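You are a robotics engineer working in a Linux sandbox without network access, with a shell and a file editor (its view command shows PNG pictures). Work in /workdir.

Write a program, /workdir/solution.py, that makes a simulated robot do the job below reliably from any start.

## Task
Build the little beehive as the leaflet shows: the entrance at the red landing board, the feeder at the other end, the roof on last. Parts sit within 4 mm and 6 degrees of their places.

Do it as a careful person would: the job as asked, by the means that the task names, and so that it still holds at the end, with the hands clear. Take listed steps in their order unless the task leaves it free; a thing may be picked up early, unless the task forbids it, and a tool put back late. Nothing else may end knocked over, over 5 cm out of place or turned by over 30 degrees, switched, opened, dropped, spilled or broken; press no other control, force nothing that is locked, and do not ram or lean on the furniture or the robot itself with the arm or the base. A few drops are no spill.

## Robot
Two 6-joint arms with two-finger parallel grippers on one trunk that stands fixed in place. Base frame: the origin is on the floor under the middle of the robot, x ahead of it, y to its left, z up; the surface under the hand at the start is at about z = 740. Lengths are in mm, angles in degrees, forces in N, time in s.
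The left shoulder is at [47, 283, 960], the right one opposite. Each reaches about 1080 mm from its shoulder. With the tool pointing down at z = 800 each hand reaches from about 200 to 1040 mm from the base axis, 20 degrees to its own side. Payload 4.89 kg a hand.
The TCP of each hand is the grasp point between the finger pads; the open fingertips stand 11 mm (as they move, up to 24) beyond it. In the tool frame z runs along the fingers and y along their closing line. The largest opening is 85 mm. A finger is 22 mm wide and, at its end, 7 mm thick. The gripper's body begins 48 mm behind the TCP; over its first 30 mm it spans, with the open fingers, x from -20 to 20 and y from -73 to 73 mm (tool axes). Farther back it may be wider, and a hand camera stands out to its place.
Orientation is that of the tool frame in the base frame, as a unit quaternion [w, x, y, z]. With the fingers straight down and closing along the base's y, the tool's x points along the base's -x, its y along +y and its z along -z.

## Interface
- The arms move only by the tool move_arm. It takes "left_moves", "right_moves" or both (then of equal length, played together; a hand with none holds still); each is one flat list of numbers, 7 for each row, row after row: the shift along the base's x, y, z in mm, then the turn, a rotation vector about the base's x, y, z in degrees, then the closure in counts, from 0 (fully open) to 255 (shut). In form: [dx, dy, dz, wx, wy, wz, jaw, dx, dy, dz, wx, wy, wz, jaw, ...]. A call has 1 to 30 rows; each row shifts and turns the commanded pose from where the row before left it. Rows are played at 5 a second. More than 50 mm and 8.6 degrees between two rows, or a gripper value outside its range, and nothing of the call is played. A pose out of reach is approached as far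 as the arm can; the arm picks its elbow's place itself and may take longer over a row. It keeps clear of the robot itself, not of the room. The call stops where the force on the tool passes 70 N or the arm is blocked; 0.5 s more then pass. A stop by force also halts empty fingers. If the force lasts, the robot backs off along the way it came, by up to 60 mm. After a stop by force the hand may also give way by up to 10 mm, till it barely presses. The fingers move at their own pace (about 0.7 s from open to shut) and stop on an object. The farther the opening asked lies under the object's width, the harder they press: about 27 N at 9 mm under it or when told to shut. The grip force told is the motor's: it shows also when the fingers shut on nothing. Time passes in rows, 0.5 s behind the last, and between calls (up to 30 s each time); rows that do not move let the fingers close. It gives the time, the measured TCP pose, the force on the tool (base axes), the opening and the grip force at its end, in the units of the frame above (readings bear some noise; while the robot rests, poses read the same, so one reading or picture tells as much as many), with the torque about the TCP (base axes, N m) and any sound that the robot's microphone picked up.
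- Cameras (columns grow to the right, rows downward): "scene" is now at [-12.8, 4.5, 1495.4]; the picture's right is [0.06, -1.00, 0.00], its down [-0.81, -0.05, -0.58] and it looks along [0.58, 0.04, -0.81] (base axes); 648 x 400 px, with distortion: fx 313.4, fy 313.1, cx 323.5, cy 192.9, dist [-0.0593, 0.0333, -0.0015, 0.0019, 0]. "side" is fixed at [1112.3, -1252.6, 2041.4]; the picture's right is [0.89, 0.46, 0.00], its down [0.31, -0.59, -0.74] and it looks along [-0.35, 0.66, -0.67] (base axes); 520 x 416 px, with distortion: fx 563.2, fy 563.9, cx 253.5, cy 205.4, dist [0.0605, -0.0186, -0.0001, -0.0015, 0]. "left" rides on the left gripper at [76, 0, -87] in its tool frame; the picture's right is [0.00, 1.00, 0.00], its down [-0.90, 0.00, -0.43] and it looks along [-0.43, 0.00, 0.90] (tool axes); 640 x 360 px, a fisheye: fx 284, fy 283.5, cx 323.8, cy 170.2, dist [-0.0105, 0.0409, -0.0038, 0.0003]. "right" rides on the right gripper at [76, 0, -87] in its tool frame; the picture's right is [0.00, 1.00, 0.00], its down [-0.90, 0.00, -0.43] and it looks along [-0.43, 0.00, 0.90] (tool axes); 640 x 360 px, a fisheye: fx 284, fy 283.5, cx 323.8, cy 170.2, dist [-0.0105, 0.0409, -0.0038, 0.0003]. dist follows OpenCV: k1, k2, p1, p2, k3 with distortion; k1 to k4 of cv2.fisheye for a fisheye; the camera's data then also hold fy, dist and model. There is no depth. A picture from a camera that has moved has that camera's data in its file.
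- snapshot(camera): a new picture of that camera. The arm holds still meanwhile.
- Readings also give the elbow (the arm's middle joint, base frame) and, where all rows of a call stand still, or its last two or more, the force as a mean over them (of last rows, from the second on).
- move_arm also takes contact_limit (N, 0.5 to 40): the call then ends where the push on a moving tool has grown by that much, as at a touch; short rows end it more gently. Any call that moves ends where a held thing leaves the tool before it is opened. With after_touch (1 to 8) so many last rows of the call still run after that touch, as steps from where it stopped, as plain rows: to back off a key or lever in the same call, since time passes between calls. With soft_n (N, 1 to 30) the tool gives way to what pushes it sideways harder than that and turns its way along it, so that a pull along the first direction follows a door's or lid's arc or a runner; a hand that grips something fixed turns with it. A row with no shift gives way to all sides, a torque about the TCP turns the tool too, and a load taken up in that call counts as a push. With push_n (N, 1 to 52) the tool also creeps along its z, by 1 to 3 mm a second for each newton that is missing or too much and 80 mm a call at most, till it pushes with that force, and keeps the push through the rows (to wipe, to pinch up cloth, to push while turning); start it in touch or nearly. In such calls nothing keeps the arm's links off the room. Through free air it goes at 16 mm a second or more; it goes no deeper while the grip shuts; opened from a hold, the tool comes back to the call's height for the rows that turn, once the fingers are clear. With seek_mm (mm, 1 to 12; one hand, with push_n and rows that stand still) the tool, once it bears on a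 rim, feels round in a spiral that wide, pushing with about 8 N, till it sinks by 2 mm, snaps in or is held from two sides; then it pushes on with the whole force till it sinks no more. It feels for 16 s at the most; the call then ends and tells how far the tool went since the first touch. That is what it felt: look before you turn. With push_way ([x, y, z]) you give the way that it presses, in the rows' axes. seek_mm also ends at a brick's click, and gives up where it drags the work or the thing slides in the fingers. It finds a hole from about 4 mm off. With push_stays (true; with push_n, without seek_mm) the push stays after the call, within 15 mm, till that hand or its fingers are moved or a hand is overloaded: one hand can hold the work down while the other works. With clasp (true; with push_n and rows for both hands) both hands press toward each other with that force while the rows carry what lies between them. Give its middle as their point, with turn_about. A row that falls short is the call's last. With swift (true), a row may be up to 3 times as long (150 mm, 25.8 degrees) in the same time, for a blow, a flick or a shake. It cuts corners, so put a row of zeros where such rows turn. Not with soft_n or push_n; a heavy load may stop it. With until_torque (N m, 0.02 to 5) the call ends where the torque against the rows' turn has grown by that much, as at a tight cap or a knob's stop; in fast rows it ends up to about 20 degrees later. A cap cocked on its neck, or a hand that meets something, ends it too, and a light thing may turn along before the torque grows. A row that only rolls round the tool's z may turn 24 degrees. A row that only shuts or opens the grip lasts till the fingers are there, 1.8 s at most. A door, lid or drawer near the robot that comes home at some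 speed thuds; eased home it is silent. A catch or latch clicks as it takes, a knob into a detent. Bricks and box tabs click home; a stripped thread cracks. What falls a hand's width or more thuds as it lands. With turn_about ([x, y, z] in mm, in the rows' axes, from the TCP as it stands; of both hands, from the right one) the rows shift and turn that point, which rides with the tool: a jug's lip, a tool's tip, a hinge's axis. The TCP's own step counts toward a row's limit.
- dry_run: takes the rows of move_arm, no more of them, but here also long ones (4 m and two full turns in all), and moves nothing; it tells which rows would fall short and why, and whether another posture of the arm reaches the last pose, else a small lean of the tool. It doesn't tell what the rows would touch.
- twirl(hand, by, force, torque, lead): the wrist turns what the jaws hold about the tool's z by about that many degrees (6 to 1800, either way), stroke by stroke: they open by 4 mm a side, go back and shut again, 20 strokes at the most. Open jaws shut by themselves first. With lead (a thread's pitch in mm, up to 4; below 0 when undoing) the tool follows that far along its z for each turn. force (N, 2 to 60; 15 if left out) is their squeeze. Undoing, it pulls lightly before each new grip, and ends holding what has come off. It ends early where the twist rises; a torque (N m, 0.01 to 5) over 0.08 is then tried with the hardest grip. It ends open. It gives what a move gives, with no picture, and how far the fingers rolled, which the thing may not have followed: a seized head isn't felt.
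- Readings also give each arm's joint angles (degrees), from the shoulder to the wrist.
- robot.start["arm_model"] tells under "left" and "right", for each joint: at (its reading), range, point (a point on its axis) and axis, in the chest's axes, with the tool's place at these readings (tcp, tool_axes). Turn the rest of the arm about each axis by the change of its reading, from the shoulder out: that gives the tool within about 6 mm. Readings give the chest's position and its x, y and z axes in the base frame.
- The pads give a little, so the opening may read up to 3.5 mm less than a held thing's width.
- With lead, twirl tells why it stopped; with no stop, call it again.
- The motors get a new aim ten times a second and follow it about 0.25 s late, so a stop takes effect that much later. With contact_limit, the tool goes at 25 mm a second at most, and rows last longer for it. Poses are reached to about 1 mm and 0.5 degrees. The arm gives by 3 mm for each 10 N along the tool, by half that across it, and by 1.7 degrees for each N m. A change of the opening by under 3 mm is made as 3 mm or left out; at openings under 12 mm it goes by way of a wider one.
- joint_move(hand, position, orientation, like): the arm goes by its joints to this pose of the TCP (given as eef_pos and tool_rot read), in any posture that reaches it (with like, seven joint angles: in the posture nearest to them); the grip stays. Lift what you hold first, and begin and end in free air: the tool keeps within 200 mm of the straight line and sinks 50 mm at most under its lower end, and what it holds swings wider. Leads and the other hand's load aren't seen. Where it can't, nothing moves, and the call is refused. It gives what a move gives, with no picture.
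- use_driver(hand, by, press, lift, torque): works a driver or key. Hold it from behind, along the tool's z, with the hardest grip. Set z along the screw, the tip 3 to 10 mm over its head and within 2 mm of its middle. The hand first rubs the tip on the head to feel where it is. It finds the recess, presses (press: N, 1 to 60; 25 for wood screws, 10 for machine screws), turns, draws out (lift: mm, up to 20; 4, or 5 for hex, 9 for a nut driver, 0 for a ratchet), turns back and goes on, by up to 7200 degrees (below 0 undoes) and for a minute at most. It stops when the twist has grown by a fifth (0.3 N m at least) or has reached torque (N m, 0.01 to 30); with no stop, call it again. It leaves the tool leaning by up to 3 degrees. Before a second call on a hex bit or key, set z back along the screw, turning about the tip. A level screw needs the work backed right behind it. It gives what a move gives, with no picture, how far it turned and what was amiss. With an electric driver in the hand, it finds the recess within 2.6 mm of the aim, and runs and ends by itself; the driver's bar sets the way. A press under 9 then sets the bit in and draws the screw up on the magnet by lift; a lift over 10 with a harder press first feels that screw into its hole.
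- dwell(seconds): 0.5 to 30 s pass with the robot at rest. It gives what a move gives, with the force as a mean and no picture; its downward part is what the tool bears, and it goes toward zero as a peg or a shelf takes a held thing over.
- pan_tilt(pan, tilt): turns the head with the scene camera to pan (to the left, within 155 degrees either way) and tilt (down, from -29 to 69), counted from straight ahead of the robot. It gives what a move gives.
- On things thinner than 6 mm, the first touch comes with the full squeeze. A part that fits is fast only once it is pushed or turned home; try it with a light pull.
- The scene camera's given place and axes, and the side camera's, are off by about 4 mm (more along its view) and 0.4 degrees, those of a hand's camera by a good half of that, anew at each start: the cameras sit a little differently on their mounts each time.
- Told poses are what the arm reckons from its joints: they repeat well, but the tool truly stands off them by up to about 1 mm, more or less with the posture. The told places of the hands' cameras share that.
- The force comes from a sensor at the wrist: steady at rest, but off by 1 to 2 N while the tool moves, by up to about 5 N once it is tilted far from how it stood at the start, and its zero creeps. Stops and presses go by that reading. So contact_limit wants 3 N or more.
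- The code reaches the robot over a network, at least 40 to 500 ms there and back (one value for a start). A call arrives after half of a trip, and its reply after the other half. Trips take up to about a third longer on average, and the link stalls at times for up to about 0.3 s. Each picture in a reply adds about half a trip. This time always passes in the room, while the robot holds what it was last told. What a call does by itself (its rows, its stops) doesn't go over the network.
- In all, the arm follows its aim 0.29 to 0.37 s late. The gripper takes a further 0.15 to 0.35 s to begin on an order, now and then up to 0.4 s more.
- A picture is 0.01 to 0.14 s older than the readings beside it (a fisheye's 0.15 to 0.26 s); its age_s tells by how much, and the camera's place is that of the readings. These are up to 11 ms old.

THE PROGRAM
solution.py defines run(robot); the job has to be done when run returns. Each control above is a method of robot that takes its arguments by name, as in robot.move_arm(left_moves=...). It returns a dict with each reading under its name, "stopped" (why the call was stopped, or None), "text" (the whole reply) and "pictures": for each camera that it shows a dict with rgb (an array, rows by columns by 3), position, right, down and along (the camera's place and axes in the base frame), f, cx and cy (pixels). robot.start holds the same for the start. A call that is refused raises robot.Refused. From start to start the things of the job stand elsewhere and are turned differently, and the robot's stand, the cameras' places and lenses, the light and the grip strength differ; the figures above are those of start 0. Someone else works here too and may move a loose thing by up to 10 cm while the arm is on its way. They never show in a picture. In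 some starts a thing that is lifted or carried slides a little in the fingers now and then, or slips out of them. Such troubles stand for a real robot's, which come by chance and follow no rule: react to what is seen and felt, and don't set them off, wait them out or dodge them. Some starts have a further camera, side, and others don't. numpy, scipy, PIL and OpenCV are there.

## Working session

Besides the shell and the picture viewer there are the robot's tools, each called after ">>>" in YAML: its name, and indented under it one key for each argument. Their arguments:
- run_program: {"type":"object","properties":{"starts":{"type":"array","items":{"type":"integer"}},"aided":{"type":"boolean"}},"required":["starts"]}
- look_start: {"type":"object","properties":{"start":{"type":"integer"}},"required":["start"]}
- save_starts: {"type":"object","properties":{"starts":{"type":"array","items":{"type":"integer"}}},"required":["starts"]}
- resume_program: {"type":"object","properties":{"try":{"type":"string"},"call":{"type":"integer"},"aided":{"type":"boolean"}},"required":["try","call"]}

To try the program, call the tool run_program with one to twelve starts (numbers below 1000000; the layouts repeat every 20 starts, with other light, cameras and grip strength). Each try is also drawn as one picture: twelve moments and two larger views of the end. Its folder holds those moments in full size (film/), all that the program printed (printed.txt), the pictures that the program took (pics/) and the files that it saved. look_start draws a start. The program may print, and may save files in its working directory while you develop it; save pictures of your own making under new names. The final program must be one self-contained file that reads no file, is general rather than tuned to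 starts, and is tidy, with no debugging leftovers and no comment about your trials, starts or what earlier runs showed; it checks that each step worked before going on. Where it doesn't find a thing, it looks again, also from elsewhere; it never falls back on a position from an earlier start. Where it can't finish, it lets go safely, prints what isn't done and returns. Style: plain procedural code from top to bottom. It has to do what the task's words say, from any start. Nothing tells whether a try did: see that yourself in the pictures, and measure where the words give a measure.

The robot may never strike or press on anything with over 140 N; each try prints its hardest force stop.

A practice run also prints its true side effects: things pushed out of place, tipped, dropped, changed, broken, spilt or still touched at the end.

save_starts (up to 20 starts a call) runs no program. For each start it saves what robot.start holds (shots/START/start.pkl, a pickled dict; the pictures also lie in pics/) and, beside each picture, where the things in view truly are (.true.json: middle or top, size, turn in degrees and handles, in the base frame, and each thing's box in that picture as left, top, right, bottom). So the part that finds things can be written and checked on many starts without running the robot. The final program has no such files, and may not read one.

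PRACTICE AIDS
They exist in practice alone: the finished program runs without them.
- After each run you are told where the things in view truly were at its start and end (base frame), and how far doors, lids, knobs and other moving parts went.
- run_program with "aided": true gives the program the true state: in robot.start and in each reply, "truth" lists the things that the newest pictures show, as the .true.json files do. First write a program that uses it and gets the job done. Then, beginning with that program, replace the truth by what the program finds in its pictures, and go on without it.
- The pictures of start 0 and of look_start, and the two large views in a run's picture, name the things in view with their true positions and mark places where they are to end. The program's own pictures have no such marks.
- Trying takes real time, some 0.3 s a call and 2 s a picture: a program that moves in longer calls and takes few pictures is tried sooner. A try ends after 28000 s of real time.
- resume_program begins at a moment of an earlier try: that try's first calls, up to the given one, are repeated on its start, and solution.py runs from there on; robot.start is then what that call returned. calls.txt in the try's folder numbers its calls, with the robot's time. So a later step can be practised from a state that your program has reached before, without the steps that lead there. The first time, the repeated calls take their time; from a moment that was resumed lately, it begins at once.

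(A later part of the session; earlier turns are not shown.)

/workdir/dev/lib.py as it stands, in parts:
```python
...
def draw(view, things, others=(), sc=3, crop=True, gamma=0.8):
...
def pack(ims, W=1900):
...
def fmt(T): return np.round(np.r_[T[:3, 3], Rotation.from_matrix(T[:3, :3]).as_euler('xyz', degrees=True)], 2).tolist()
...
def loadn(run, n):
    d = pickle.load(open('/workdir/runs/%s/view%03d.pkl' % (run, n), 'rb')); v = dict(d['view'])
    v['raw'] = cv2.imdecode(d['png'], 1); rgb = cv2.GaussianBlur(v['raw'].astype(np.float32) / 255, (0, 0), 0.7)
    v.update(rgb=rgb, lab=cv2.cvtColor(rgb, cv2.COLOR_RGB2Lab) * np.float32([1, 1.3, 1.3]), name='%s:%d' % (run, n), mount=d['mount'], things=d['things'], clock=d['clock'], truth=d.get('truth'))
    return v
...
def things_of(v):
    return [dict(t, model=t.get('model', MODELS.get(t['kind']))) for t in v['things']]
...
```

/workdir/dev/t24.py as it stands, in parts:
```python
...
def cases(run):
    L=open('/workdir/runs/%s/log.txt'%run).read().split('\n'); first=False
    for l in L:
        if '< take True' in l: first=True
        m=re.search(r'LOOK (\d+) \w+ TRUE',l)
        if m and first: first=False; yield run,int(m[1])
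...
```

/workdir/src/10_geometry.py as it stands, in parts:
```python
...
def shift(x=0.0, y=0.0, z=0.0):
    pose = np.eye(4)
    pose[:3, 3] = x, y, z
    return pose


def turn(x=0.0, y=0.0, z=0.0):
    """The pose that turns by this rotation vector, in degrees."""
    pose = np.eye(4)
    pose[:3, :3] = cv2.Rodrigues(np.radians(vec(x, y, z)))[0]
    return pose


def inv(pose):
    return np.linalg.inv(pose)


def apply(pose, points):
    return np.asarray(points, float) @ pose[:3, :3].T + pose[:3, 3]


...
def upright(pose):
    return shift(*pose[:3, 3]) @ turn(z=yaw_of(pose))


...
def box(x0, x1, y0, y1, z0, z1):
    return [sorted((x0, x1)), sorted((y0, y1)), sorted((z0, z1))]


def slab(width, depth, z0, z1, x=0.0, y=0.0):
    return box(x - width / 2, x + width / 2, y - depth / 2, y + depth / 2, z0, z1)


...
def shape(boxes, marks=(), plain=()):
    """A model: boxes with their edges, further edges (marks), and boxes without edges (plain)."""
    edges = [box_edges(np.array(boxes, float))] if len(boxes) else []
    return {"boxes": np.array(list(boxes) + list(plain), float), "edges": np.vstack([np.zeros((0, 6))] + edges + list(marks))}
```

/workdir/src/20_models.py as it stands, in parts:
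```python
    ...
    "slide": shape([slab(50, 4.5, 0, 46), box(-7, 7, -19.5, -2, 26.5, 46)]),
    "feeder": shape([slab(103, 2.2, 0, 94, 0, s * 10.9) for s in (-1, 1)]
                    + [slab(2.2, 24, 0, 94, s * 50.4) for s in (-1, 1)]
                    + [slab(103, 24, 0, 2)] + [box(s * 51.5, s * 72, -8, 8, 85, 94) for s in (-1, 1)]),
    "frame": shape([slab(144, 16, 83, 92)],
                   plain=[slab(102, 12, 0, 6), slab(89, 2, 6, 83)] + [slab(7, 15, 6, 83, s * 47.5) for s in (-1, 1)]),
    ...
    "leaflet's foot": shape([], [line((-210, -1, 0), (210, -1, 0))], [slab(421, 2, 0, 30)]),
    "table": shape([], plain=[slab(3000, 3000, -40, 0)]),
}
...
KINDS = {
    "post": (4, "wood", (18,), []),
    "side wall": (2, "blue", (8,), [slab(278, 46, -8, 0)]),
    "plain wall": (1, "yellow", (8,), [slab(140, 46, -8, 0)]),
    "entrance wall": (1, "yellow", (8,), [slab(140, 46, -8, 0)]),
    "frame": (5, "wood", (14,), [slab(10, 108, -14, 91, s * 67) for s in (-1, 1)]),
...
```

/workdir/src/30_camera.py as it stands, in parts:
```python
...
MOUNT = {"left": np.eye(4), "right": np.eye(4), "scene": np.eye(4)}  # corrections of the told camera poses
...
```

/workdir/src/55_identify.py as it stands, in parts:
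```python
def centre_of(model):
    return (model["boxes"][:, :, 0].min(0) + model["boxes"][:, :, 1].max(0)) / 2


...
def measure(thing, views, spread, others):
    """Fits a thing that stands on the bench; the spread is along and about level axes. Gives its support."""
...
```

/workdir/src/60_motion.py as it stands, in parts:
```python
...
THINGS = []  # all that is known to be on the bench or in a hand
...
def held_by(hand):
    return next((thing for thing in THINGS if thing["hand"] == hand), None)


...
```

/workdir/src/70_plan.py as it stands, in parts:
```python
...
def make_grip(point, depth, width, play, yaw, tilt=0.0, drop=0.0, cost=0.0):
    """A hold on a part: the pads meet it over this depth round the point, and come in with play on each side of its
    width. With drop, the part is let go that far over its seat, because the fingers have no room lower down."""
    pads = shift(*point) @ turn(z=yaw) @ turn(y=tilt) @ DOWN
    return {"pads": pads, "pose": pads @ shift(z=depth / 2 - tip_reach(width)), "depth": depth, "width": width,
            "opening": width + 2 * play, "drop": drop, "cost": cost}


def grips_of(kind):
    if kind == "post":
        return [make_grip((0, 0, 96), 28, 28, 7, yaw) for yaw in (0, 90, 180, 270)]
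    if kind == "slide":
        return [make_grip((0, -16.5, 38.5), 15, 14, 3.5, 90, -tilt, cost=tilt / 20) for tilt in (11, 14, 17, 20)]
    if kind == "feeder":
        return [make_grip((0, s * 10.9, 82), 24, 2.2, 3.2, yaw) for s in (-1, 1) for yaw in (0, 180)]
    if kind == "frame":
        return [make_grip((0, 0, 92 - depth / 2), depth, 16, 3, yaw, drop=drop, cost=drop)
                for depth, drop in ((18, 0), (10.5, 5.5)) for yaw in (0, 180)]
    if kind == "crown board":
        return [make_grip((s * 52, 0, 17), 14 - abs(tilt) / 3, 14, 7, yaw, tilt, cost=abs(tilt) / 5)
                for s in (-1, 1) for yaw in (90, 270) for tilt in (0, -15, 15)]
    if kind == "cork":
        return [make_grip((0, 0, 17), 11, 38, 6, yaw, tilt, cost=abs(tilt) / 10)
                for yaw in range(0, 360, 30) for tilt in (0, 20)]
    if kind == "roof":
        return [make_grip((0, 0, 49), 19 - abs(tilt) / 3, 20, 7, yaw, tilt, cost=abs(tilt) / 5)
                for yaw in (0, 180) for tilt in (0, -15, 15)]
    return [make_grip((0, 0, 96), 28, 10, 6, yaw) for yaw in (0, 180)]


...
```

```bash
cd /workdir; python - <<'E'
p='/workdir/src/20_models.py'; s=open(p).read()
a=s.index('    "feeder": shape('); b=s.index('    "frame": shape(')
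s=s[:a]+'''    "feeder": shape([slab(102, 3, 0, 94, 0, s * 10.5) for s in (-1, 1)] + [slab(3, 24, 0, 94, s * 49.5) for s in (-1, 1)]
                    + [slab(102, 24, 0, 3)] + [box(s * 51, s * 72, -8, 8, 85, 94) for s in (-1, 1)]),
'''+s[b:]
s=s.replace('''    "side wall": (2, "blue", (8,), [slab(278, 46, -8, 0)]),
    "plain wall": (1, "yellow", (8,), [slab(140, 46, -8, 0)]),
    "entrance wall": (1, "yellow", (8,), [slab(140, 46, -8, 0)]),''','''    "side wall": (2, "blue", (8,), [slab(278, 46, -8, 0)] + [slab(16, 28, 0, 32, s * 98) for s in (-1, 1)]),
    "plain wall": (1, "yellow", (8,), [slab(140, 46, -8, 0)] + [slab(16, 28, 0, 32, s * 47) for s in (-1, 1)]),
    "entrance wall": (1, "yellow", (8,), [slab(140, 46, -8, 0)] + [slab(16, 28, 0, 32, s * 47) for s in (-1, 1)]),''')
s=s.replace('''    "table": shape(''','''    "shoulder": shape([], plain=[box(-200, 60, -60, 60, -60, 250)]),
    "table": shape(''')
open(p,'w').write(s)
p='/workdir/src/70_plan.py'; s=open(p).read()
s=s.replace("make_grip((0, s * 10.9, 82), 24, 2.2, 3.2, yaw)","make_grip((0, s * 10.5, 82), 24, 3, 2.8, yaw)")
open(p,'w').write(s)
E
cat > dev/t26.py <<'E'
exec(open('/workdir/dev/t24.py').read().split('def one')[0])
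import copy
for run in ['013_start%d'%i for i in (13,15,16,17,18,20,22,23,27,29,31,34)]:
    for c in cases(run):
        v=loadn(*c); THINGS[:]=things_of(v); p=held_by(v['camera'])
        if p['kind']=='slide' and p['grip']['width']<20:
            w=loadn(c[0],c[1]-1); MOUNT.update(w['mount']); THINGS[:]=things_of(w); s=[t for t in THINGS if t['kind']=='slide'][0]; p0=s['pose']; o=[]
            tr=[t for t in w['truth'] if 'slide' in t['name']][0]
            for lean,pre in ((.1,0),(2,0),(1,3)):
                s['pose']=p0@shift(0,0,36)@turn(x=pre and pre-fmt(inv(upright(p0))@p0)[3])@shift(0,0,-36); measure(s,[w],(1.5,1.5,.3,lean,lean,1),THINGS); o.append((fmt(inv(upright(s['pose']))@s['pose'])[3:5],round(s['match'],2),round(float((inv(upright(s['pose']))[:3,:3]@(tr['centre']-apply(s['pose'],centre_of(s['model']))))[1]),1)))
            print(run,tr['tilt'],o)
E
python dev/t26.py; python - <<'E'
exec(open('/workdir/dev/lib.py').read())
v=loadn('013_start18',89); MOUNT.update(v['mount']); th=things_of(v); rs=[t for t in th if t['kind']=='rack' and t['model']['boxes'][0,0,1]>60]
ims=[draw(v,[dict(t,model=shape(KINDS['side wall' if t['model']['boxes'][0,0,1]>100 else 'plain wall'][3][1:])) for t in rs],[],sc=3)]
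cv2.imwrite('v/a.png',pack(ims,1900))
E
```

```text
013_start13 2 [([1.29, -0.9], np.float64(0.68), -0.5), ([1.62, -0.64], np.float64(0.69), -0.6), ([2.51, -0.66], np.float64(0.7), -1.0)]
013_start15 2 [([1.22, -0.45], np.float64(0.7), -1.4), ([1.84, -0.7], np.float64(0.71), -1.6), ([2.55, -0.65], np.float64(0.7), -2.0)]
013_start16 2 [([1.5, -0.52], np.float64(0.69), 0.6), ([2.09, -0.37], np.float64(0.7), 0.4), ([2.84, -0.37], np.float64(0.71), -0.0)]
013_start17 2 [([1.08, -0.59], np.float64(0.65), -0.2), ([1.9, -0.57], np.float64(0.66), -0.4), ([2.62, -0.63], np.float64(0.66), -0.9)]
013_start18 2 [([1.03, -0.24], np.float64(0.62), 0.4), ([2.46, -0.33], np.float64(0.65), -0.0), ([2.93, -0.3], np.float64(0.65), -0.4)]
013_start20 4 [([0.36, 0.26], np.float64(0.55), 1.2), ([3.85, 0.04], np.float64(0.6), 0.6), ([3.9, 0.03], np.float64(0.63), 0.2)]
013_start22 4 [([0.4, -0.06], np.float64(0.6), 1.3), ([3.2, 0.44], np.float64(0.68), 0.7), ([3.59, 0.27], np.float64(0.69), 0.2)]
013_start23 2 [([0.58, -0.13], np.float64(0.63), 0.5), ([2.25, -0.36], np.float64(0.66), -0.0), ([2.87, -0.34], np.float64(0.67), -0.5)]
013_start27 2 [([0.49, -0.16], np.float64(0.66), -0.7), ([1.65, -0.6], np.float64(0.68), -1.1), ([2.57, -0.51], np.float64(0.68), -1.6)]
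013_start29 2 [([0.43, 0.01], np.float64(0.68), 0.4), ([1.56, -0.54], np.float64(0.71), 0.1), ([2.56, -0.31], np.float64(0.72), -0.5)]
013_start29 3 [([1.04, -0.18], np.float64(0.38), 2.7), ([2.93, -1.03], np.float64(0.41), 2.1), ([3.52, -0.62], np.float64(0.42), 1.6)]
013_start31 4 [([0.4, 0.23], np.float64(0.59), 1.2), ([1.37, 0.54], np.float64(0.61), 1.0), ([2.79, 0.21], np.float64(0.62), 0.1)]
013_start34 4 [([0.32, -0.16], np.float64(0.54), 1.5), ([2.91, -0.51], np.float64(0.6), 0.8), ([3.48, -0.48], np.float64(0.62), 0.3)]
```

View /workdir/v/a.png

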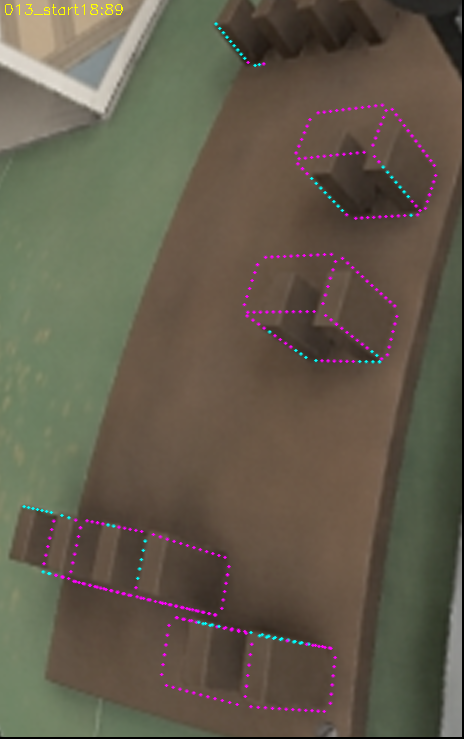

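```bash
cd /workdir; ls; wc -l src/*.py; cat dev/build.sh; cat src/00_head.py src/10_geometry.py src/20_models.py
```

```text
__pycache__
dev
pics
runs
shots
solution.py
src
start0
v
   12 src/00_head.py
  148 src/10_geometry.py
   93 src/20_models.py
   61 src/30_camera.py
  165 src/40_fit.py
   96 src/50_find.py
  117 src/55_identify.py
  178 src/60_motion.py
  106 src/70_plan.py
  118 src/75_survey.py
  252 src/80_job.py
 1346 total
#!/bin/bash
# usage: build.sh [extra files...]; with none, the final program
cd /workdir; cat src/*.py "$@" > solution.py; python -m py_compile solution.py && wc -l solution.py
"""Builds the little beehive of the leaflet.

The robot surveys the bench with its hand cameras, calibrates them on the floor board and
then fits the parts in the leaflet's order. Each part is found by its colour and outline,
measured again in the fingers, lowered under a force limit and checked in a picture.
Poses are 4 x 4 matrices in the base frame; lengths are in mm, angles in degrees.
"""
import cv2
import numpy as np
from scipy.spatial.transform import Rotation, Slerp


# ---------------------------------------------------------------- geometry

def vec(*values):
    return np.array(values, float)


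def unit(v):
    return v / np.linalg.norm(v)


def shift(x=0.0, y=0.0, z=0.0):
    pose = np.eye(4)
    pose[:3, 3] = x, y, z
    return pose


def turn(x=0.0, y=0.0, z=0.0):
    """The pose that turns by this rotation vector, in degrees."""
    pose = np.eye(4)
    pose[:3, :3] = cv2.Rodrigues(np.radians(vec(x, y, z)))[0]
    return pose


def inv(pose):
    return np.linalg.inv(pose)


def apply(pose, points):
    return np.asarray(points, float) @ pose[:3, :3].T + pose[:3, 3]


def nudge(step):
    """The pose of a small step: three shifts in mm, three turns in degrees."""
    return shift(*step[:3]) @ turn(*step[3:])


def step_of(pose):
    return np.r_[pose[:3, 3], Rotation.from_matrix(pose[:3, :3]).as_rotvec(degrees=True)]


def distance(pose, other):
    return np.linalg.norm(pose[:3, 3] - other[:3, 3])


def yaw_of(pose):
    return np.degrees(np.arctan2(pose[1, 0], pose[0, 0]))


def lean_of(pose):
    return np.degrees(np.arccos(np.clip(pose[2, 2], -1, 1)))


def upright(pose):
    return shift(*pose[:3, 3]) @ turn(z=yaw_of(pose))


def wrap(angle):
    return (angle + 180) % 360 - 180


def box(x0, x1, y0, y1, z0, z1):
    return [sorted((x0, x1)), sorted((y0, y1)), sorted((z0, z1))]


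def slab(width, depth, z0, z1, x=0.0, y=0.0):
    return box(x - width / 2, x + width / 2, y - depth / 2, y + depth / 2, z0, z1)


def depth_outside(boxes, points):
    """How far each point lies from the nearest box; below 0 inside one."""
    gap = np.maximum(boxes[:, :, 0] - points[:, None], points[:, None] - boxes[:, :, 1])
    return (np.linalg.norm(np.maximum(gap, 0), axis=2) + np.minimum(gap.max(2), 0)).min(1)


def first_hit(boxes, starts, rays):
    """How far each ray goes until it enters a box; infinite if it meets none."""
    rays = np.where(np.abs(rays) < 1e-9, 1e-9, rays)[..., None, :]
    near = (boxes[:, :, 0] + 0.1 - starts[..., None, :]) / rays
    far = (boxes[:, :, 1] - 0.1 - starts[..., None, :]) / rays
    enter = np.maximum(np.minimum(near, far).max(-1), 0)
    return np.where(enter < np.maximum(near, far).min(-1), enter, np.inf).min(-1)


def separation(pose, boxes, other_pose, other_boxes, sweep):
    """The least gap between two sets of boxes while the first moves by the sweep; below 0 if they overlap."""
    own, other = pose[:3, :3].T, other_pose[:3, :3].T
    axes = np.vstack([own, other, np.cross(np.vstack([own, sweep])[:, None], np.vstack([own, other])).reshape(-1, 3)])
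    length = np.linalg.norm(axes, axis=1)
    axes = (axes[length > 0.02] / length[length > 0.02, None]).T
    middles = (apply(pose, boxes.mean(2)) + sweep / 2) @ axes
    radii = np.ptp(boxes, axis=2) @ np.abs(own @ axes) / 2 + np.abs(sweep @ axes) / 2
    other_middles = apply(other_pose, other_boxes.mean(2)) @ axes
    other_radii = np.ptp(other_boxes, axis=2) @ np.abs(other @ axes) / 2
    return (np.abs(middles[:, None] - other_middles) - radii[:, None] - other_radii).max(2).min()


def line(a, b, spacing=2.5):
    """Rows of point and direction along a straight edge."""
    a, b = vec(*a), vec(*b)
    length = np.linalg.norm(b - a)
    count = int(np.clip(round(length / spacing), 1, 8 + length / 8))
    along = (np.arange(count) + 0.5) / count
    if length > 6:
        along = (1 + along * (length - 2)) / length
    return np.c_[a + along[:, None] * (b - a), np.tile((b - a) / length, (count, 1))]


def outline(width, depth, z, x=0.0, y=0.0, spacing=2.5):
    corners = [(x + i * width / 2, y + j * depth / 2, z) for i, j in ((1, 1), (-1, 1), (-1, -1), (1, -1))]
    return np.vstack([line(corners[i - 1], corners[i], spacing) for i in range(4)])


def circle(radius, z, x=0.0, y=0.0):
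    a = np.linspace(0, 2 * np.pi, int(8 + 2 * radius), endpoint=False)
    return np.c_[x + radius * np.cos(a), y + radius * np.sin(a), z + 0 * a, -np.sin(a), np.cos(a), 0 * a]


def box_edges(boxes):
    """Samples of the convex edges of a union of boxes."""
    found = []
    for limits in boxes:
        for axis in range(3):
            a, b = (axis + 1) % 3, (axis + 2) % 3
            for i, j in ((0, 0), (0, 1), (1, 0), (1, 1)):
                ends = limits.T.copy()
                ends[:, a], ends[:, b] = limits[a, i], limits[b, j]
                edge = line(*ends)
                filled = 0
                for da, db in ((1, 1), (1, -1), (-1, 1), (-1, -1)):
                    probe = edge[:, :3].copy()
                    probe[:, a] += 0.2 * da
                    probe[:, b] += 0.2 * db
                    filled = filled + (depth_outside(boxes, probe) <= 0)
                found.append(edge[filled == 1])
    return np.vstack(found)


def disc(radius, z0, z1):
    """Boxes that together come close to an upright cylinder."""
    return [slab(2 * radius * a, 2 * radius * b, z0, z1) for a, b in ((0.97, 0.45), (0.77, 0.77), (0.45, 0.97))]


def shape(boxes, marks=(), plain=()):
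    """A model: boxes with their edges, further edges (marks), and boxes without edges (plain)."""
    edges = [box_edges(np.array(boxes, float))] if len(boxes) else []
    return {"boxes": np.array(list(boxes) + list(plain), float), "edges": np.vstack([np.zeros((0, 6))] + edges + list(marks))}


# ---------------------------------------------------------------- the kit and the hand
# The hive's frame lies on the floor board, midway between the mortises, x toward the entrance.
# Each part's frame lies at the middle of its foot, x along its length and z up.

FLOOR_HEIGHT = 24.0
HALF_LENGTH, HALF_WIDTH = 118.0, 67.0  # from the hive's middle to a post's
WALL_HEIGHT = 110.0
NOTCHES = (-90.0, -54.0, -18.0, 18.0, 54.0, 90.0)
NOTCH_DEPTH = 9.5
CORNERS = ((1, 1), (-1, 1), (-1, -1), (1, -1))
MORTISES = [outline(14.6, 14.6, 0, i * HALF_LENGTH, j * HALF_WIDTH, 1.5) for i, j in CORNERS]

RAILS = [box(s * 20, s * 32, -15, -11, 0, 32) for s in (-1, 1)] + [box(s * 26, s * 32, -11, -5, 0, 32) for s in (-1, 1)]
POST_SLOTS = (-33.0, -91.0, -149.0, -207.0)  # from the slide's holder

MODELS = {
    "floor": shape([], MORTISES + [outline(305.5, 174, 0, 14.75), outline(26.5, 169, 0, 153.1)],
                   [slab(305.5, 174, -FLOOR_HEIGHT, 0, 14.75)]),
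    "landing board": shape([slab(26.5, 169, -1, 0)]),
    "post": shape([box(-8, 14, -8, 14, 0, 110), box(-14, -8, 5.5, 14, 0, 110), box(5.5, 14, -14, -8, 0, 110),
                   box(-14, -5.5, -14, -5.5, 0, 110)], plain=[slab(14, 14, -16, 0), slab(7, 7, 110, 119)]),
    "side wall": shape([slab(219, 10, 0, WALL_HEIGHT - NOTCH_DEPTH)]
                       + [slab(18.3, 10, 0, WALL_HEIGHT, x) for x in (-72, -36, 0, 36, 72)]
                       + [box(s * 98.8, s * 109.5, -5, 5, 0, WALL_HEIGHT) for s in (-1, 1)]),
    "plain wall": shape([slab(117, 10, 0, WALL_HEIGHT)]),
    "entrance wall": shape([slab(117, 10, 11, WALL_HEIGHT)]
                           + [box(s * 17, s * 58.5, -5, 5, 0, 11) for s in (-1, 1)] + RAILS),
    "rails": shape(RAILS, plain=[slab(117, 10, 0, WALL_HEIGHT)]),
    "slide": shape([slab(50, 4.5, 0, 46), box(-7, 7, -19.5, -2, 26.5, 46)]),
    "feeder": shape([slab(102, 3, 0, 94, 0, s * 10.5) for s in (-1, 1)] + [slab(3, 24, 0, 94, s * 49.5) for s in (-1, 1)]
                    + [slab(102, 24, 0, 3)] + [box(s * 51, s * 72, -8, 8, 85, 94) for s in (-1, 1)]),
    "frame": shape([slab(144, 16, 83, 92)],
                   plain=[slab(102, 12, 0, 6), slab(89, 2, 6, 83)] + [slab(7, 15, 6, 83, s * 47.5) for s in (-1, 1)]),
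    "crown board": shape([slab(264, 162, 0, 8)] + [slab(264, 8, 8, 24, 0, s * 77) for s in (-1, 1)]
                         + [slab(8, 162, 8, 24, s * 128) for s in (-1, 1)]
                         + [slab(14, 146, 8, 24, s * 52) for s in (-1, 1)], [circle(15.2, 8)]),
    "cork": shape([], [circle(18.9, 21.2), circle(18.9, 8.8)], disc(18, 9, 21) + disc(14, 0, 9)),
    "roof": shape([slab(281.5, 179.5, 0, 36.5), slab(120, 20, 36.5, 58.5)]),
    "post rack": shape([box(s * 3, s * 11, -24, 24, 0, 20) for s in (-1, 1)],
                       [outline(14.6, 14.6, 0, x, 0, 1.5) for x in POST_SLOTS] + [outline(261, 48, 0, -102.5)],
                       [slab(261, 48, -18, 0, -102.5)]),
    "rack": shape([]),
    "leaflet": shape([slab(421, 2, 0, 297)]),
    "leaflet's foot": shape([], [line((-210, -1, 0), (210, -1, 0))], [slab(421, 2, 0, 30)]),
    "shoulder": shape([], plain=[box(-200, 60, -60, 60, -60, 250)]),
    "table": shape([], plain=[slab(3000, 3000, -40, 0)]),
}

# For each kind of part: how many there are, its colour, the heights of its foot over the table in its rack
# or standing free, and the rack's boxes around it.
KINDS = {
    "post": (4, "wood", (18,), []),
    "side wall": (2, "blue", (8,), [slab(278, 46, -8, 0)] + [slab(16, 28, 0, 32, s * 98) for s in (-1, 1)]),
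    "plain wall": (1, "yellow", (8,), [slab(140, 46, -8, 0)] + [slab(16, 28, 0, 32, s * 47) for s in (-1, 1)]),
    "entrance wall": (1, "yellow", (8,), [slab(140, 46, -8, 0)] + [slab(16, 28, 0, 32, s * 47) for s in (-1, 1)]),
    "frame": (5, "wood", (14,), [slab(10, 108, -14, 91, s * 67) for s in (-1, 1)]),
    "feeder": (1, "green", (12, 0), []),
    "crown board": (1, "wood", (0,), []),
    "roof": (1, "grey", (0,), []),
    "cork": (1, "wood", (0,), []),
    "slide": (1, "red", (18,), []),
}

HAND_BODY = ([box(-20, 20, -40, 40, -95, -54), box(-57, -30, -20, 20, -114, -70)] + disc(40, -200, -82)
             + disc(55, -300, -190))
HAND_CAMERA = [box(58, 94, -16, 16, -106, -72), box(30, 70, -12, 12, -114, -94)]


def tip_reach(opening):
    """How far the fingertips stand beyond the TCP at this opening."""
    swing = 5.8 + opening / 2
    return -32.6 + np.sqrt(57.0 ** 2 - (swing - 12.0) ** 2)


def finger_boxes(opening):
    half, tip = opening / 2, tip_reach(opening)
    boxes = []
    for s in (-1, 1):
        boxes += [box(-11, 11, s * half, s * (half + 7.5), tip - 37.5, tip),
                  box(-11, 11, s * half, s * (half + 14), tip - 50, tip - 6.5),
                  box(-14, 14, s * half, s * (half + 32), tip - 55, tip - 36)]
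        for part in np.linspace(0, 0.75, 4):
            inner = max(half * (1 - part - 0.25), min(half, 8))
            outer = (half + 32) + (part + 0.25) * (max(half + 32, 66) - half - 32)
            low = tip - 52
            boxes.append(box(-20, 20, s * inner, s * outer, low + (-75 - low) * (part + 0.25), low + (-75 - low) * part))
    return boxes


def hand_boxes(opening):
    return np.array(finger_boxes(opening) + HAND_BODY + HAND_CAMERA, float)
```

```bash
cd /workdir; cat src/30_camera.py src/40_fit.py src/50_find.py
```

```text
# ---------------------------------------------------------------- cameras

CAMERA_ON_TOOL = shift(75.7, 0, -87) @ turn(z=90) @ turn(x=-25.5)
MOUNT = {"left": np.eye(4), "right": np.eye(4), "scene": np.eye(4)}  # corrections of the told camera poses


def make_view(camera, picture, tcp=None, opening=85.0):
    """A picture made ready for measuring. A hand camera is placed by its tool, whose position is tcp."""
    axes = np.array([picture["right"], picture["down"], picture["along"]], float).T
    told, tool = shift(*picture["position"]), None
    told[:3, :3] = Rotation.from_matrix(axes).as_matrix()
    if tcp is not None:
        tool = told @ inv(CAMERA_ON_TOOL)
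        tool[:3, 3] = tcp
        told = tool @ CAMERA_ON_TOOL
    rgb = cv2.GaussianBlur(picture["rgb"].astype(np.float32) / 255, (0, 0), 0.7)
    return {"camera": camera, "told": told, "tool": tool, "opening": opening, "rgb": rgb,
            "lab": cv2.cvtColor(rgb, cv2.COLOR_RGB2Lab) * np.float32([1, 1.3, 1.3]),
            "focal": vec(picture["f"], picture.get("fy", picture["f"])),
            "centre": vec(picture["cx"], picture["cy"]),
            "dist": vec(*picture["dist"]), "fisheye": picture["model"] == "fisheye"}


def eye_of(view):
    return view["told"] @ MOUNT[view["camera"]]


def to_pixels(view, points):
    """The pixels of points given in the camera's own frame."""
    k = view["dist"]
    if view["fisheye"]:
        radius = np.hypot(points[..., 0], points[..., 1]) + 1e-9
        angle = np.arctan2(radius, points[..., 2])
        a2 = np.minimum(angle, 1.5) ** 2
        flat = points[..., :2] * (angle * (1 + a2 * (k[0] + a2 * (k[1] + a2 * (k[2] + a2 * k[3])))) / radius)[..., None]
    else:
        x, y = (points[..., i] / np.maximum(points[..., 2], 1.0) for i in (0, 1))
        r2 = np.minimum(x * x + y * y, 3.0)
        radial = 1 + r2 * (k[0] + r2 * (k[1] + r2 * k[4]))
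        flat = np.stack([x * radial + 2 * k[2] * x * y + k[3] * (r2 + 2 * x * x),
                         y * radial + 2 * k[3] * x * y + k[2] * (r2 + 2 * y * y)], -1)
    return flat * view["focal"] + view["centre"]


def project(view, points):
    return to_pixels(view, apply(inv(eye_of(view)), points))


def in_picture(view, pixels, margin=4):
    size = vec(*view["rgb"].shape[1::-1])
    inside = ((pixels > margin) & (pixels < size - 1 - margin)).all(-1)
    if view["fisheye"]:
        inside &= np.linalg.norm(pixels - view["centre"], axis=-1) < 1.06 * view["focal"][0]
    return inside


def sample(image, pixels):
    maps = pixels.astype(np.float32)
    return cv2.remap(image, maps[..., 0], maps[..., 1], cv2.INTER_LINEAR)


# ---------------------------------------------------------------- fitting models to the edges in pictures
# A thing is a dict with its kind, its model and its pose; while "hand" is set, the pose is in that tool's frame.

def make_thing(kind, pose):
    return {"kind": kind, "model": MODELS[kind], "pose": pose, "hand": None}


def pose_in(view, thing):
    return view["tool"] @ thing["pose"] if thing["hand"] else thing["pose"]


def hidden(view, points, things):
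    """Which points the things or the hand's own fingers hide in this view."""
    eye = eye_of(view)[:3, 3]
    solids = [(pose_in(view, t), t["model"]["boxes"]) for t in things if t["hand"] in (None, view["camera"])]
    if view["tool"] is not None:
        fingers = np.array(finger_boxes(view["opening"]) + HAND_BODY[:1] + HAND_BODY[2:5], float)
        solids.append((view["tool"], fingers + vec(-0.7, 0.7)))
    length = np.linalg.norm(points - eye, axis=1)
    rays, covered = (points - eye) / length[:, None], np.zeros(len(points), bool)
    for pose, boxes in solids:
        start, turned = apply(inv(pose), eye), rays @ pose[:3, :3]
        bounds = np.array([[boxes[:, :, 0].min(0), boxes[:, :, 1].max(0)]]).transpose(0, 2, 1)
        near = ~covered & (first_hit(bounds, start, turned) < length)
        covered[near] = first_hit(boxes, start, turned[near]) < length[near]
    return covered


def edge_profiles(view, thing, others, reach):
    """The thing's visible edge samples, with the picture's edge strength across each of them."""
    pose, edges = pose_in(view, thing), thing["model"]["edges"]
    points = apply(pose, edges[:, :3])
    pixels = project(view, points)
    along = project(view, points + edges[:, 3:] @ pose[:3, :3].T) - pixels
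    scale = view["focal"][0] / np.linalg.norm(points - eye_of(view)[:3, 3], axis=1)
    keep = in_picture(view, pixels) & (np.linalg.norm(along, axis=1) > 0.25 * scale)
    keep[keep] = ~hidden(view, points[keep], [thing] + [t for t in others if t is not thing])
    if keep.sum() < 3:
        return None
    pixels, along = pixels[keep], along[keep] / np.linalg.norm(along[keep], axis=1, keepdims=True)
    normal = along[:, ::-1] * vec(-1, 1)
    across = np.arange(-reach - 1, reach + 1.1, 0.5)
    track = pixels[:, None] + across[None, :, None] * normal[:, None]
    colours = sum(sample(view["lab"], track + slip * along[:, None]) for slip in (-1.5, 0, 1.5)) / 3
    strength = np.linalg.norm(colours[:, 2:] - colours[:, :-2], axis=2)
    return {"view": view, "thing": thing, "local": edges[keep, :3], "index": np.flatnonzero(keep), "pixels": pixels,
            "normal": normal, "across": across[1:-1], "strength": strength, "scale": scale[keep]}


def edge_peaks(seen):
    """The sub-pixel places and the weights of the maxima of edge strength."""
    strength = seen["strength"]
    before, middle, after = strength[:, :-2], strength[:, 1:-1], strength[:, 2:]
    is_peak = (middle > before) & (middle >= after)
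    bend = np.minimum(before - 2 * middle + after, -1e-6)
    seen["place"] = seen["across"][1:-1] + np.where(is_peak, 0.25 * (before - after) / bend, 0)
    seen["weight"] = is_peak * middle ** 2 / (middle ** 2 + 2.0 ** 2) * middle / (middle + 4)


def edge_offsets(seen, pose, eye):
    pixels = to_pixels(seen["view"], apply(inv(eye) @ pose, seen["local"]))
    return ((pixels - seen["pixels"]) * seen["normal"]).sum(1)


def offset_slopes(seen, pivot=None):
    """How the edge samples move across their edges for a step of the thing about a pivot, or else of the camera."""
    pose, eye = pose_in(seen["view"], seen["thing"]), eye_of(seen["view"])
    steps = [nudge(0.05 * row) for row in np.eye(6)]
    if pivot is None:
        return np.stack([edge_offsets(seen, pose, eye @ s) for s in steps], 1) / 0.05
    return np.stack([edge_offsets(seen, pose @ pivot @ s @ inv(pivot), eye) for s in steps], 1) / 0.05


def pull(seen, offsets, width):
    """For each sample, the way to its likeliest edge and the trust in it."""
    miss = seen["place"] - offsets[:, None]
    liking = seen["weight"] * np.exp(-0.5 * (miss / width) ** 2)
    best = liking.argmax(1)[:, None]
    return np.take_along_axis(miss, best, 1)[:, 0], np.take_along_axis(liking, best, 1)[:, 0]


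def search_step(seens, spread, pivot):
    """The step, within about the spread, that lays the most samples on edges."""
    rng = np.random.default_rng(1)
    slopes = np.vstack([offset_slopes(s, pivot) for s in seens])
    place, weight = (np.vstack([s[key] for s in seens]) for key in ("place", "weight"))
    chosen = rng.permutation(len(slopes))[:500]
    slopes, place, weight = slopes[chosen], place[chosen], weight[chosen]
    across = seens[0]["across"]
    steps, rows = np.zeros((1, 6)), np.arange(len(slopes))
    for width, size, count in ((2.0, 1.0, 3000), (1.5, 0.3, 1500), (1.0, 0.12, 1000), (0.8, 0.05, 600)):
        table = (weight[:, None] * np.exp(-0.5 * ((place[:, None] - across[None, :, None]) / width) ** 2)).max(2)
        table[:, [0, -1]] = 0
        steps = np.vstack([steps, steps[rng.integers(len(steps), size=count)] + rng.normal(size=(count, 6)) * spread * size])
        cells = np.clip(np.rint((steps @ slopes.T - across[0]) * 2).astype(int), 0, len(across) - 1)
        score = table[rows, cells].mean(1) - 0.004 * ((steps / spread) ** 2).sum(1)
        steps = steps[np.argsort(-score)[:max(1, count // 60)]]
    return steps[0]


def gather(views, thing, others, reach):
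    seens = [s for s in (edge_profiles(view, thing, others, reach) for view in views) if s]
    for seen in seens:
        edge_peaks(seen)
    return seens


def fit(thing, views, spread, others=(), pivot=np.eye(4), search=True):
    """Moves the thing's pose onto the edges in the views. The spread tells how far off it may be, along and
    about the axes of the pivot, a frame on the thing. Gives for each visible sample how well it lies on an edge."""
    spread = np.maximum(vec(*spread), 1e-3)
    first = thing["pose"] @ pivot
    seens = gather(views, thing, others, 4)
    if seens and search:
        slopes = np.vstack([offset_slopes(s, pivot) for s in seens])
        reach = int(np.clip(2.5 * np.percentile(np.linalg.norm(slopes * spread, axis=1), 90), 4, 40))
        thing["pose"] = first @ nudge(search_step(gather(views, thing, others, reach), spread, pivot)) @ inv(pivot)
    for width in (1.5, 1.0, 0.8):
        seens = gather(views, thing, others, 4)
        if not seens:
            return np.zeros(1)
        slopes = [offset_slopes(s, pivot) for s in seens]
        step, so_far = np.zeros(6), step_of(inv(first) @ thing["pose"] @ pivot)
        for _ in range(5):
            lhs, rhs = np.diag(spread ** -2), -(so_far + step) / spread ** 2
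            for seen, slope in zip(seens, slopes):
                miss, trust = pull(seen, slope @ step, width)
                lhs, rhs = lhs + (slope.T * trust) @ slope, rhs + (slope.T * trust) @ miss
            step = step + np.linalg.solve(lhs, rhs)
        thing["pose"] = thing["pose"] @ pivot @ nudge(step) @ inv(pivot)
    return np.concatenate([pull(s, slope @ step, 0.8)[1] for s, slope in zip(seens, slopes)])


def calibrate(views, things, others=()):
    """Fits the things' poses and the hand cameras' mounts together."""
    hands = sorted({view["camera"] for view in views})
    spread = np.r_[np.tile([5, 5, 5, 0.5, 0.5, 0.5], len(hands)), np.tile([10, 10, 10, 0.05, 0.05, 5], len(things)),
                   np.tile([0.3, 0.3, 0.3, 0.02, 0.02, 0.02], len(views))]
    slack = np.zeros((len(views), 6))  # each view's own error
    for width in (3.0, 2.0, 1.5, 1.0, 0.8, 0.8):
        terms = []
        for v, view in enumerate(views):
            for t, thing in enumerate(things):
                for seen in gather([view], thing, list(things) + list(others), 8):
                    slope = np.zeros((len(seen["local"]), len(spread) // 6, 6))
                    slope[:, hands.index(view["camera"])] = slope[:, v - len(views)] = offset_slopes(seen)
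                    slope[:, len(hands) + t] = offset_slopes(seen, np.eye(4))
                    terms.append((seen, slope.reshape(len(slope), -1)))
        so_far = np.r_[np.ravel([step_of(MOUNT[h]) for h in hands]), np.zeros(6 * (len(things) + len(views)))]
        step = np.r_[np.zeros(6 * (len(hands) + len(things))), slack.ravel()]
        for _ in range(5):
            lhs, rhs = np.diag(spread ** -2), -(so_far + step) / spread ** 2
            for seen, slope in terms:
                miss, trust = pull(seen, slope @ step, width)
                lhs, rhs = lhs + (slope.T * trust) @ slope, rhs + (slope.T * trust) @ miss
            step = step + np.linalg.solve(lhs, rhs)
        steps = step.reshape(-1, 6)
        slack = steps[-len(views):]
        for hand, change in zip(hands, steps):
            MOUNT[hand] = MOUNT[hand] @ nudge(change)
        for thing, change in zip(things, steps[len(hands):]):
            thing["pose"] = thing["pose"] @ nudge(change)
    return slack


# ---------------------------------------------------------------- finding things by colour

COLOURS = {  # ranges of hue, saturation and value; a second range is for glaring light
    "red": [((-20, 14), (0.52, 2), (0.12, 2))],
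    "wood": [((21, 42), (0.28, 0.76), (0.3, 2)), ((21, 62), (0.08, 0.5), (0.9, 2))],
    "yellow": [((39, 62), (0.58, 2), (0.3, 2)), ((44, 64), (0.35, 2), (0.9, 2))],
    "green": [((95, 165), (0.39, 2), (0.08, 2))],
    "blue": [((180, 230), (0.24, 2), (0.12, 2))],
    "grey": [((-90, 400), (-1, 0.3), (0.3, 2))],
    "white": [((-90, 400), (-1, 0.22), (0.3, 2))],
}
CELL = 2.5  # the pitch of the search grid


def colour_mask(view, colour):
    """For each pixel, from 0 to 1, how well it has this colour."""
    if colour not in view:
        hsv = cv2.cvtColor(view["rgb"], cv2.COLOR_RGB2HSV)
        hsv[..., 0] = (hsv[..., 0] + 60) % 360 - 60
        within = [np.minimum(hsv - r[:, 0], r[:, 1] - hsv) / np.float32([4, 0.08, 0.1]) for r in np.float32(COLOURS[colour])]
        view[colour] = np.clip(0.5 + np.min(within, 3).max(0), 0, 1)
    return view[colour]


def clear_mask(view):
    """1 for the pixels that show the room, 0 for the lens's border and the hand's own fingers."""
    if "clear" not in view:
        rows, columns = np.indices(view["rgb"].shape[:2])
        view["clear"] = in_picture(view, np.stack([columns, rows], -1), 1).astype(np.float32)
        if view["tool"] is not None:
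            for limits in finger_boxes(view["opening"]) + HAND_BODY[:1]:
                pixels = project(view, apply(view["tool"], box_edges(np.array([limits]) + vec(-2, 2))[:, :3]))
                cv2.fillConvexPoly(view["clear"], cv2.convexHull(pixels.astype(np.int32)), 0)
    return view["clear"]


def level_maps(views, colour, xs, ys, z):
    """Three maps of a level grid, as means over the views: the colour's share, and the edges' doubled direction."""
    grid = np.stack(np.broadcast_arrays(xs[:, None], ys, z), -1)
    total, count = np.zeros((3,) + grid.shape[:2], np.float32), 0.7
    for view in views:
        pixels = project(view, grid)
        clear = cv2.erode(sample(clear_mask(view), pixels), None)
        lab = sample(view["lab"], pixels)
        dx, dy = (cv2.Sobel(lab, -1, *order, scale=0.25) for order in ((0, 1), (1, 0)))
        xx, yy, xy = (np.einsum("ijk,ijk->ij", a, b) for a, b in ((dx, dx), (dy, dy), (dx, dy)))
        weight = clear / (xx + yy + 8.0 ** 2)
        total += clear * sample(colour_mask(view, colour), pixels), weight * (yy - xx), weight * -2 * xy
        count = count + clear
    return total / count


def top_template(model, rest):
    """Points on the upper faces of a model in this resting pose, and samples of its upper edges."""
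    size, up, rng = np.abs(model["boxes"]).max() * 1.5, rest[2, :3], np.random.default_rng(1)
    points = np.c_[rng.uniform(-size, size, (20000, 2)), np.full(20000, 500.0)]
    points[:, 2] -= first_hit(model["boxes"], apply(inv(rest), points), -up)
    lowest = points[:, 2].max() - 30
    edges = model["edges"][np.isinf(first_hit(model["boxes"] + vec(-0.5, 0.5), model["edges"][:, :3] + 2 * up, up))]
    edges = np.c_[apply(rest, edges[:, :3]), edges[:, 3:] @ rest[:3, :3].T]
    edges = edges[(edges[:, 2] > lowest) & (np.abs(edges[:, 5]) < 0.7)]
    return points[points[:, 2] > lowest][:40], rng.permutation(edges)[:80]


def proposals(views, model, colour, rest, area, count):
    """The poses within the area, turned about z from the resting pose, that best suit the colour and the outline."""
    inner, edges = top_template(model, rest)
    points = np.vstack([inner, edges[:, :3]])
    radius = np.hypot(points[:, 0], points[:, 1]).max()
    border = int(radius / CELL) + 2
    xs, ys = (np.arange(low - border * CELL, high + border * CELL, CELL) for low, high in area[:2])
    levels, level = np.unique(np.round((points[:, 2] - points[:, 2].max()) / 6), return_inverse=True)
    maps = np.stack([level_maps(views, colour, xs, ys, area[2] + points[level == i, 2].mean()) for i in range(len(levels))], 1)
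    stride, margin = (1, 7) if radius < 100 else (2, 21)
    likely = cv2.dilate((maps[0].max(0) > 0.45).astype(np.uint8), np.ones((margin, margin)))
    i, j = border + stride * np.array(np.nonzero(likely[border:-border:stride, border:-border:stride]))
    shares, cosines, sines = maps.reshape(3, -1)
    yaws = np.arange(0, 360, min(10, 220 / radius))
    scores = np.zeros((len(yaws), len(i)))
    for row, yaw in zip(scores, yaws):
        cells = np.rint(apply(turn(z=yaw), points)[:, :2] / CELL).astype(int)
        cells = (level * len(xs) + cells[:, 0]) * len(ys) + cells[:, 1]
        share = shares[(i * len(ys) + j)[:, None] + cells[:len(inner)]].mean(1)
        cells = (i * len(ys) + j)[share > 0.3, None] + cells[len(inner):]
        doubled = 2 * (np.arctan2(edges[:, 4], edges[:, 3]) + np.radians(yaw))
        row[share > 0.3] = share[share > 0.3] * (cosines[cells] @ np.cos(doubled) + sines[cells] @ np.sin(doubled)) / len(edges)
    best, found = scores.max(0), []
    while len(found) < count and len(best) and best.max() > 0.04:
        k = best.argmax()
        place = shift(xs[i[k]], ys[j[k]], area[2]) @ turn(z=yaws[scores[:, k].argmax()])
        found.append((best[k], place @ rest))
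        local = apply(inv(place), np.c_[xs[i], ys[j], 0 * i])
        best[(np.abs(local[:, :2]) < np.abs(points[:, :2]).max(0) + 12).all(1)] = 0
    return found
```

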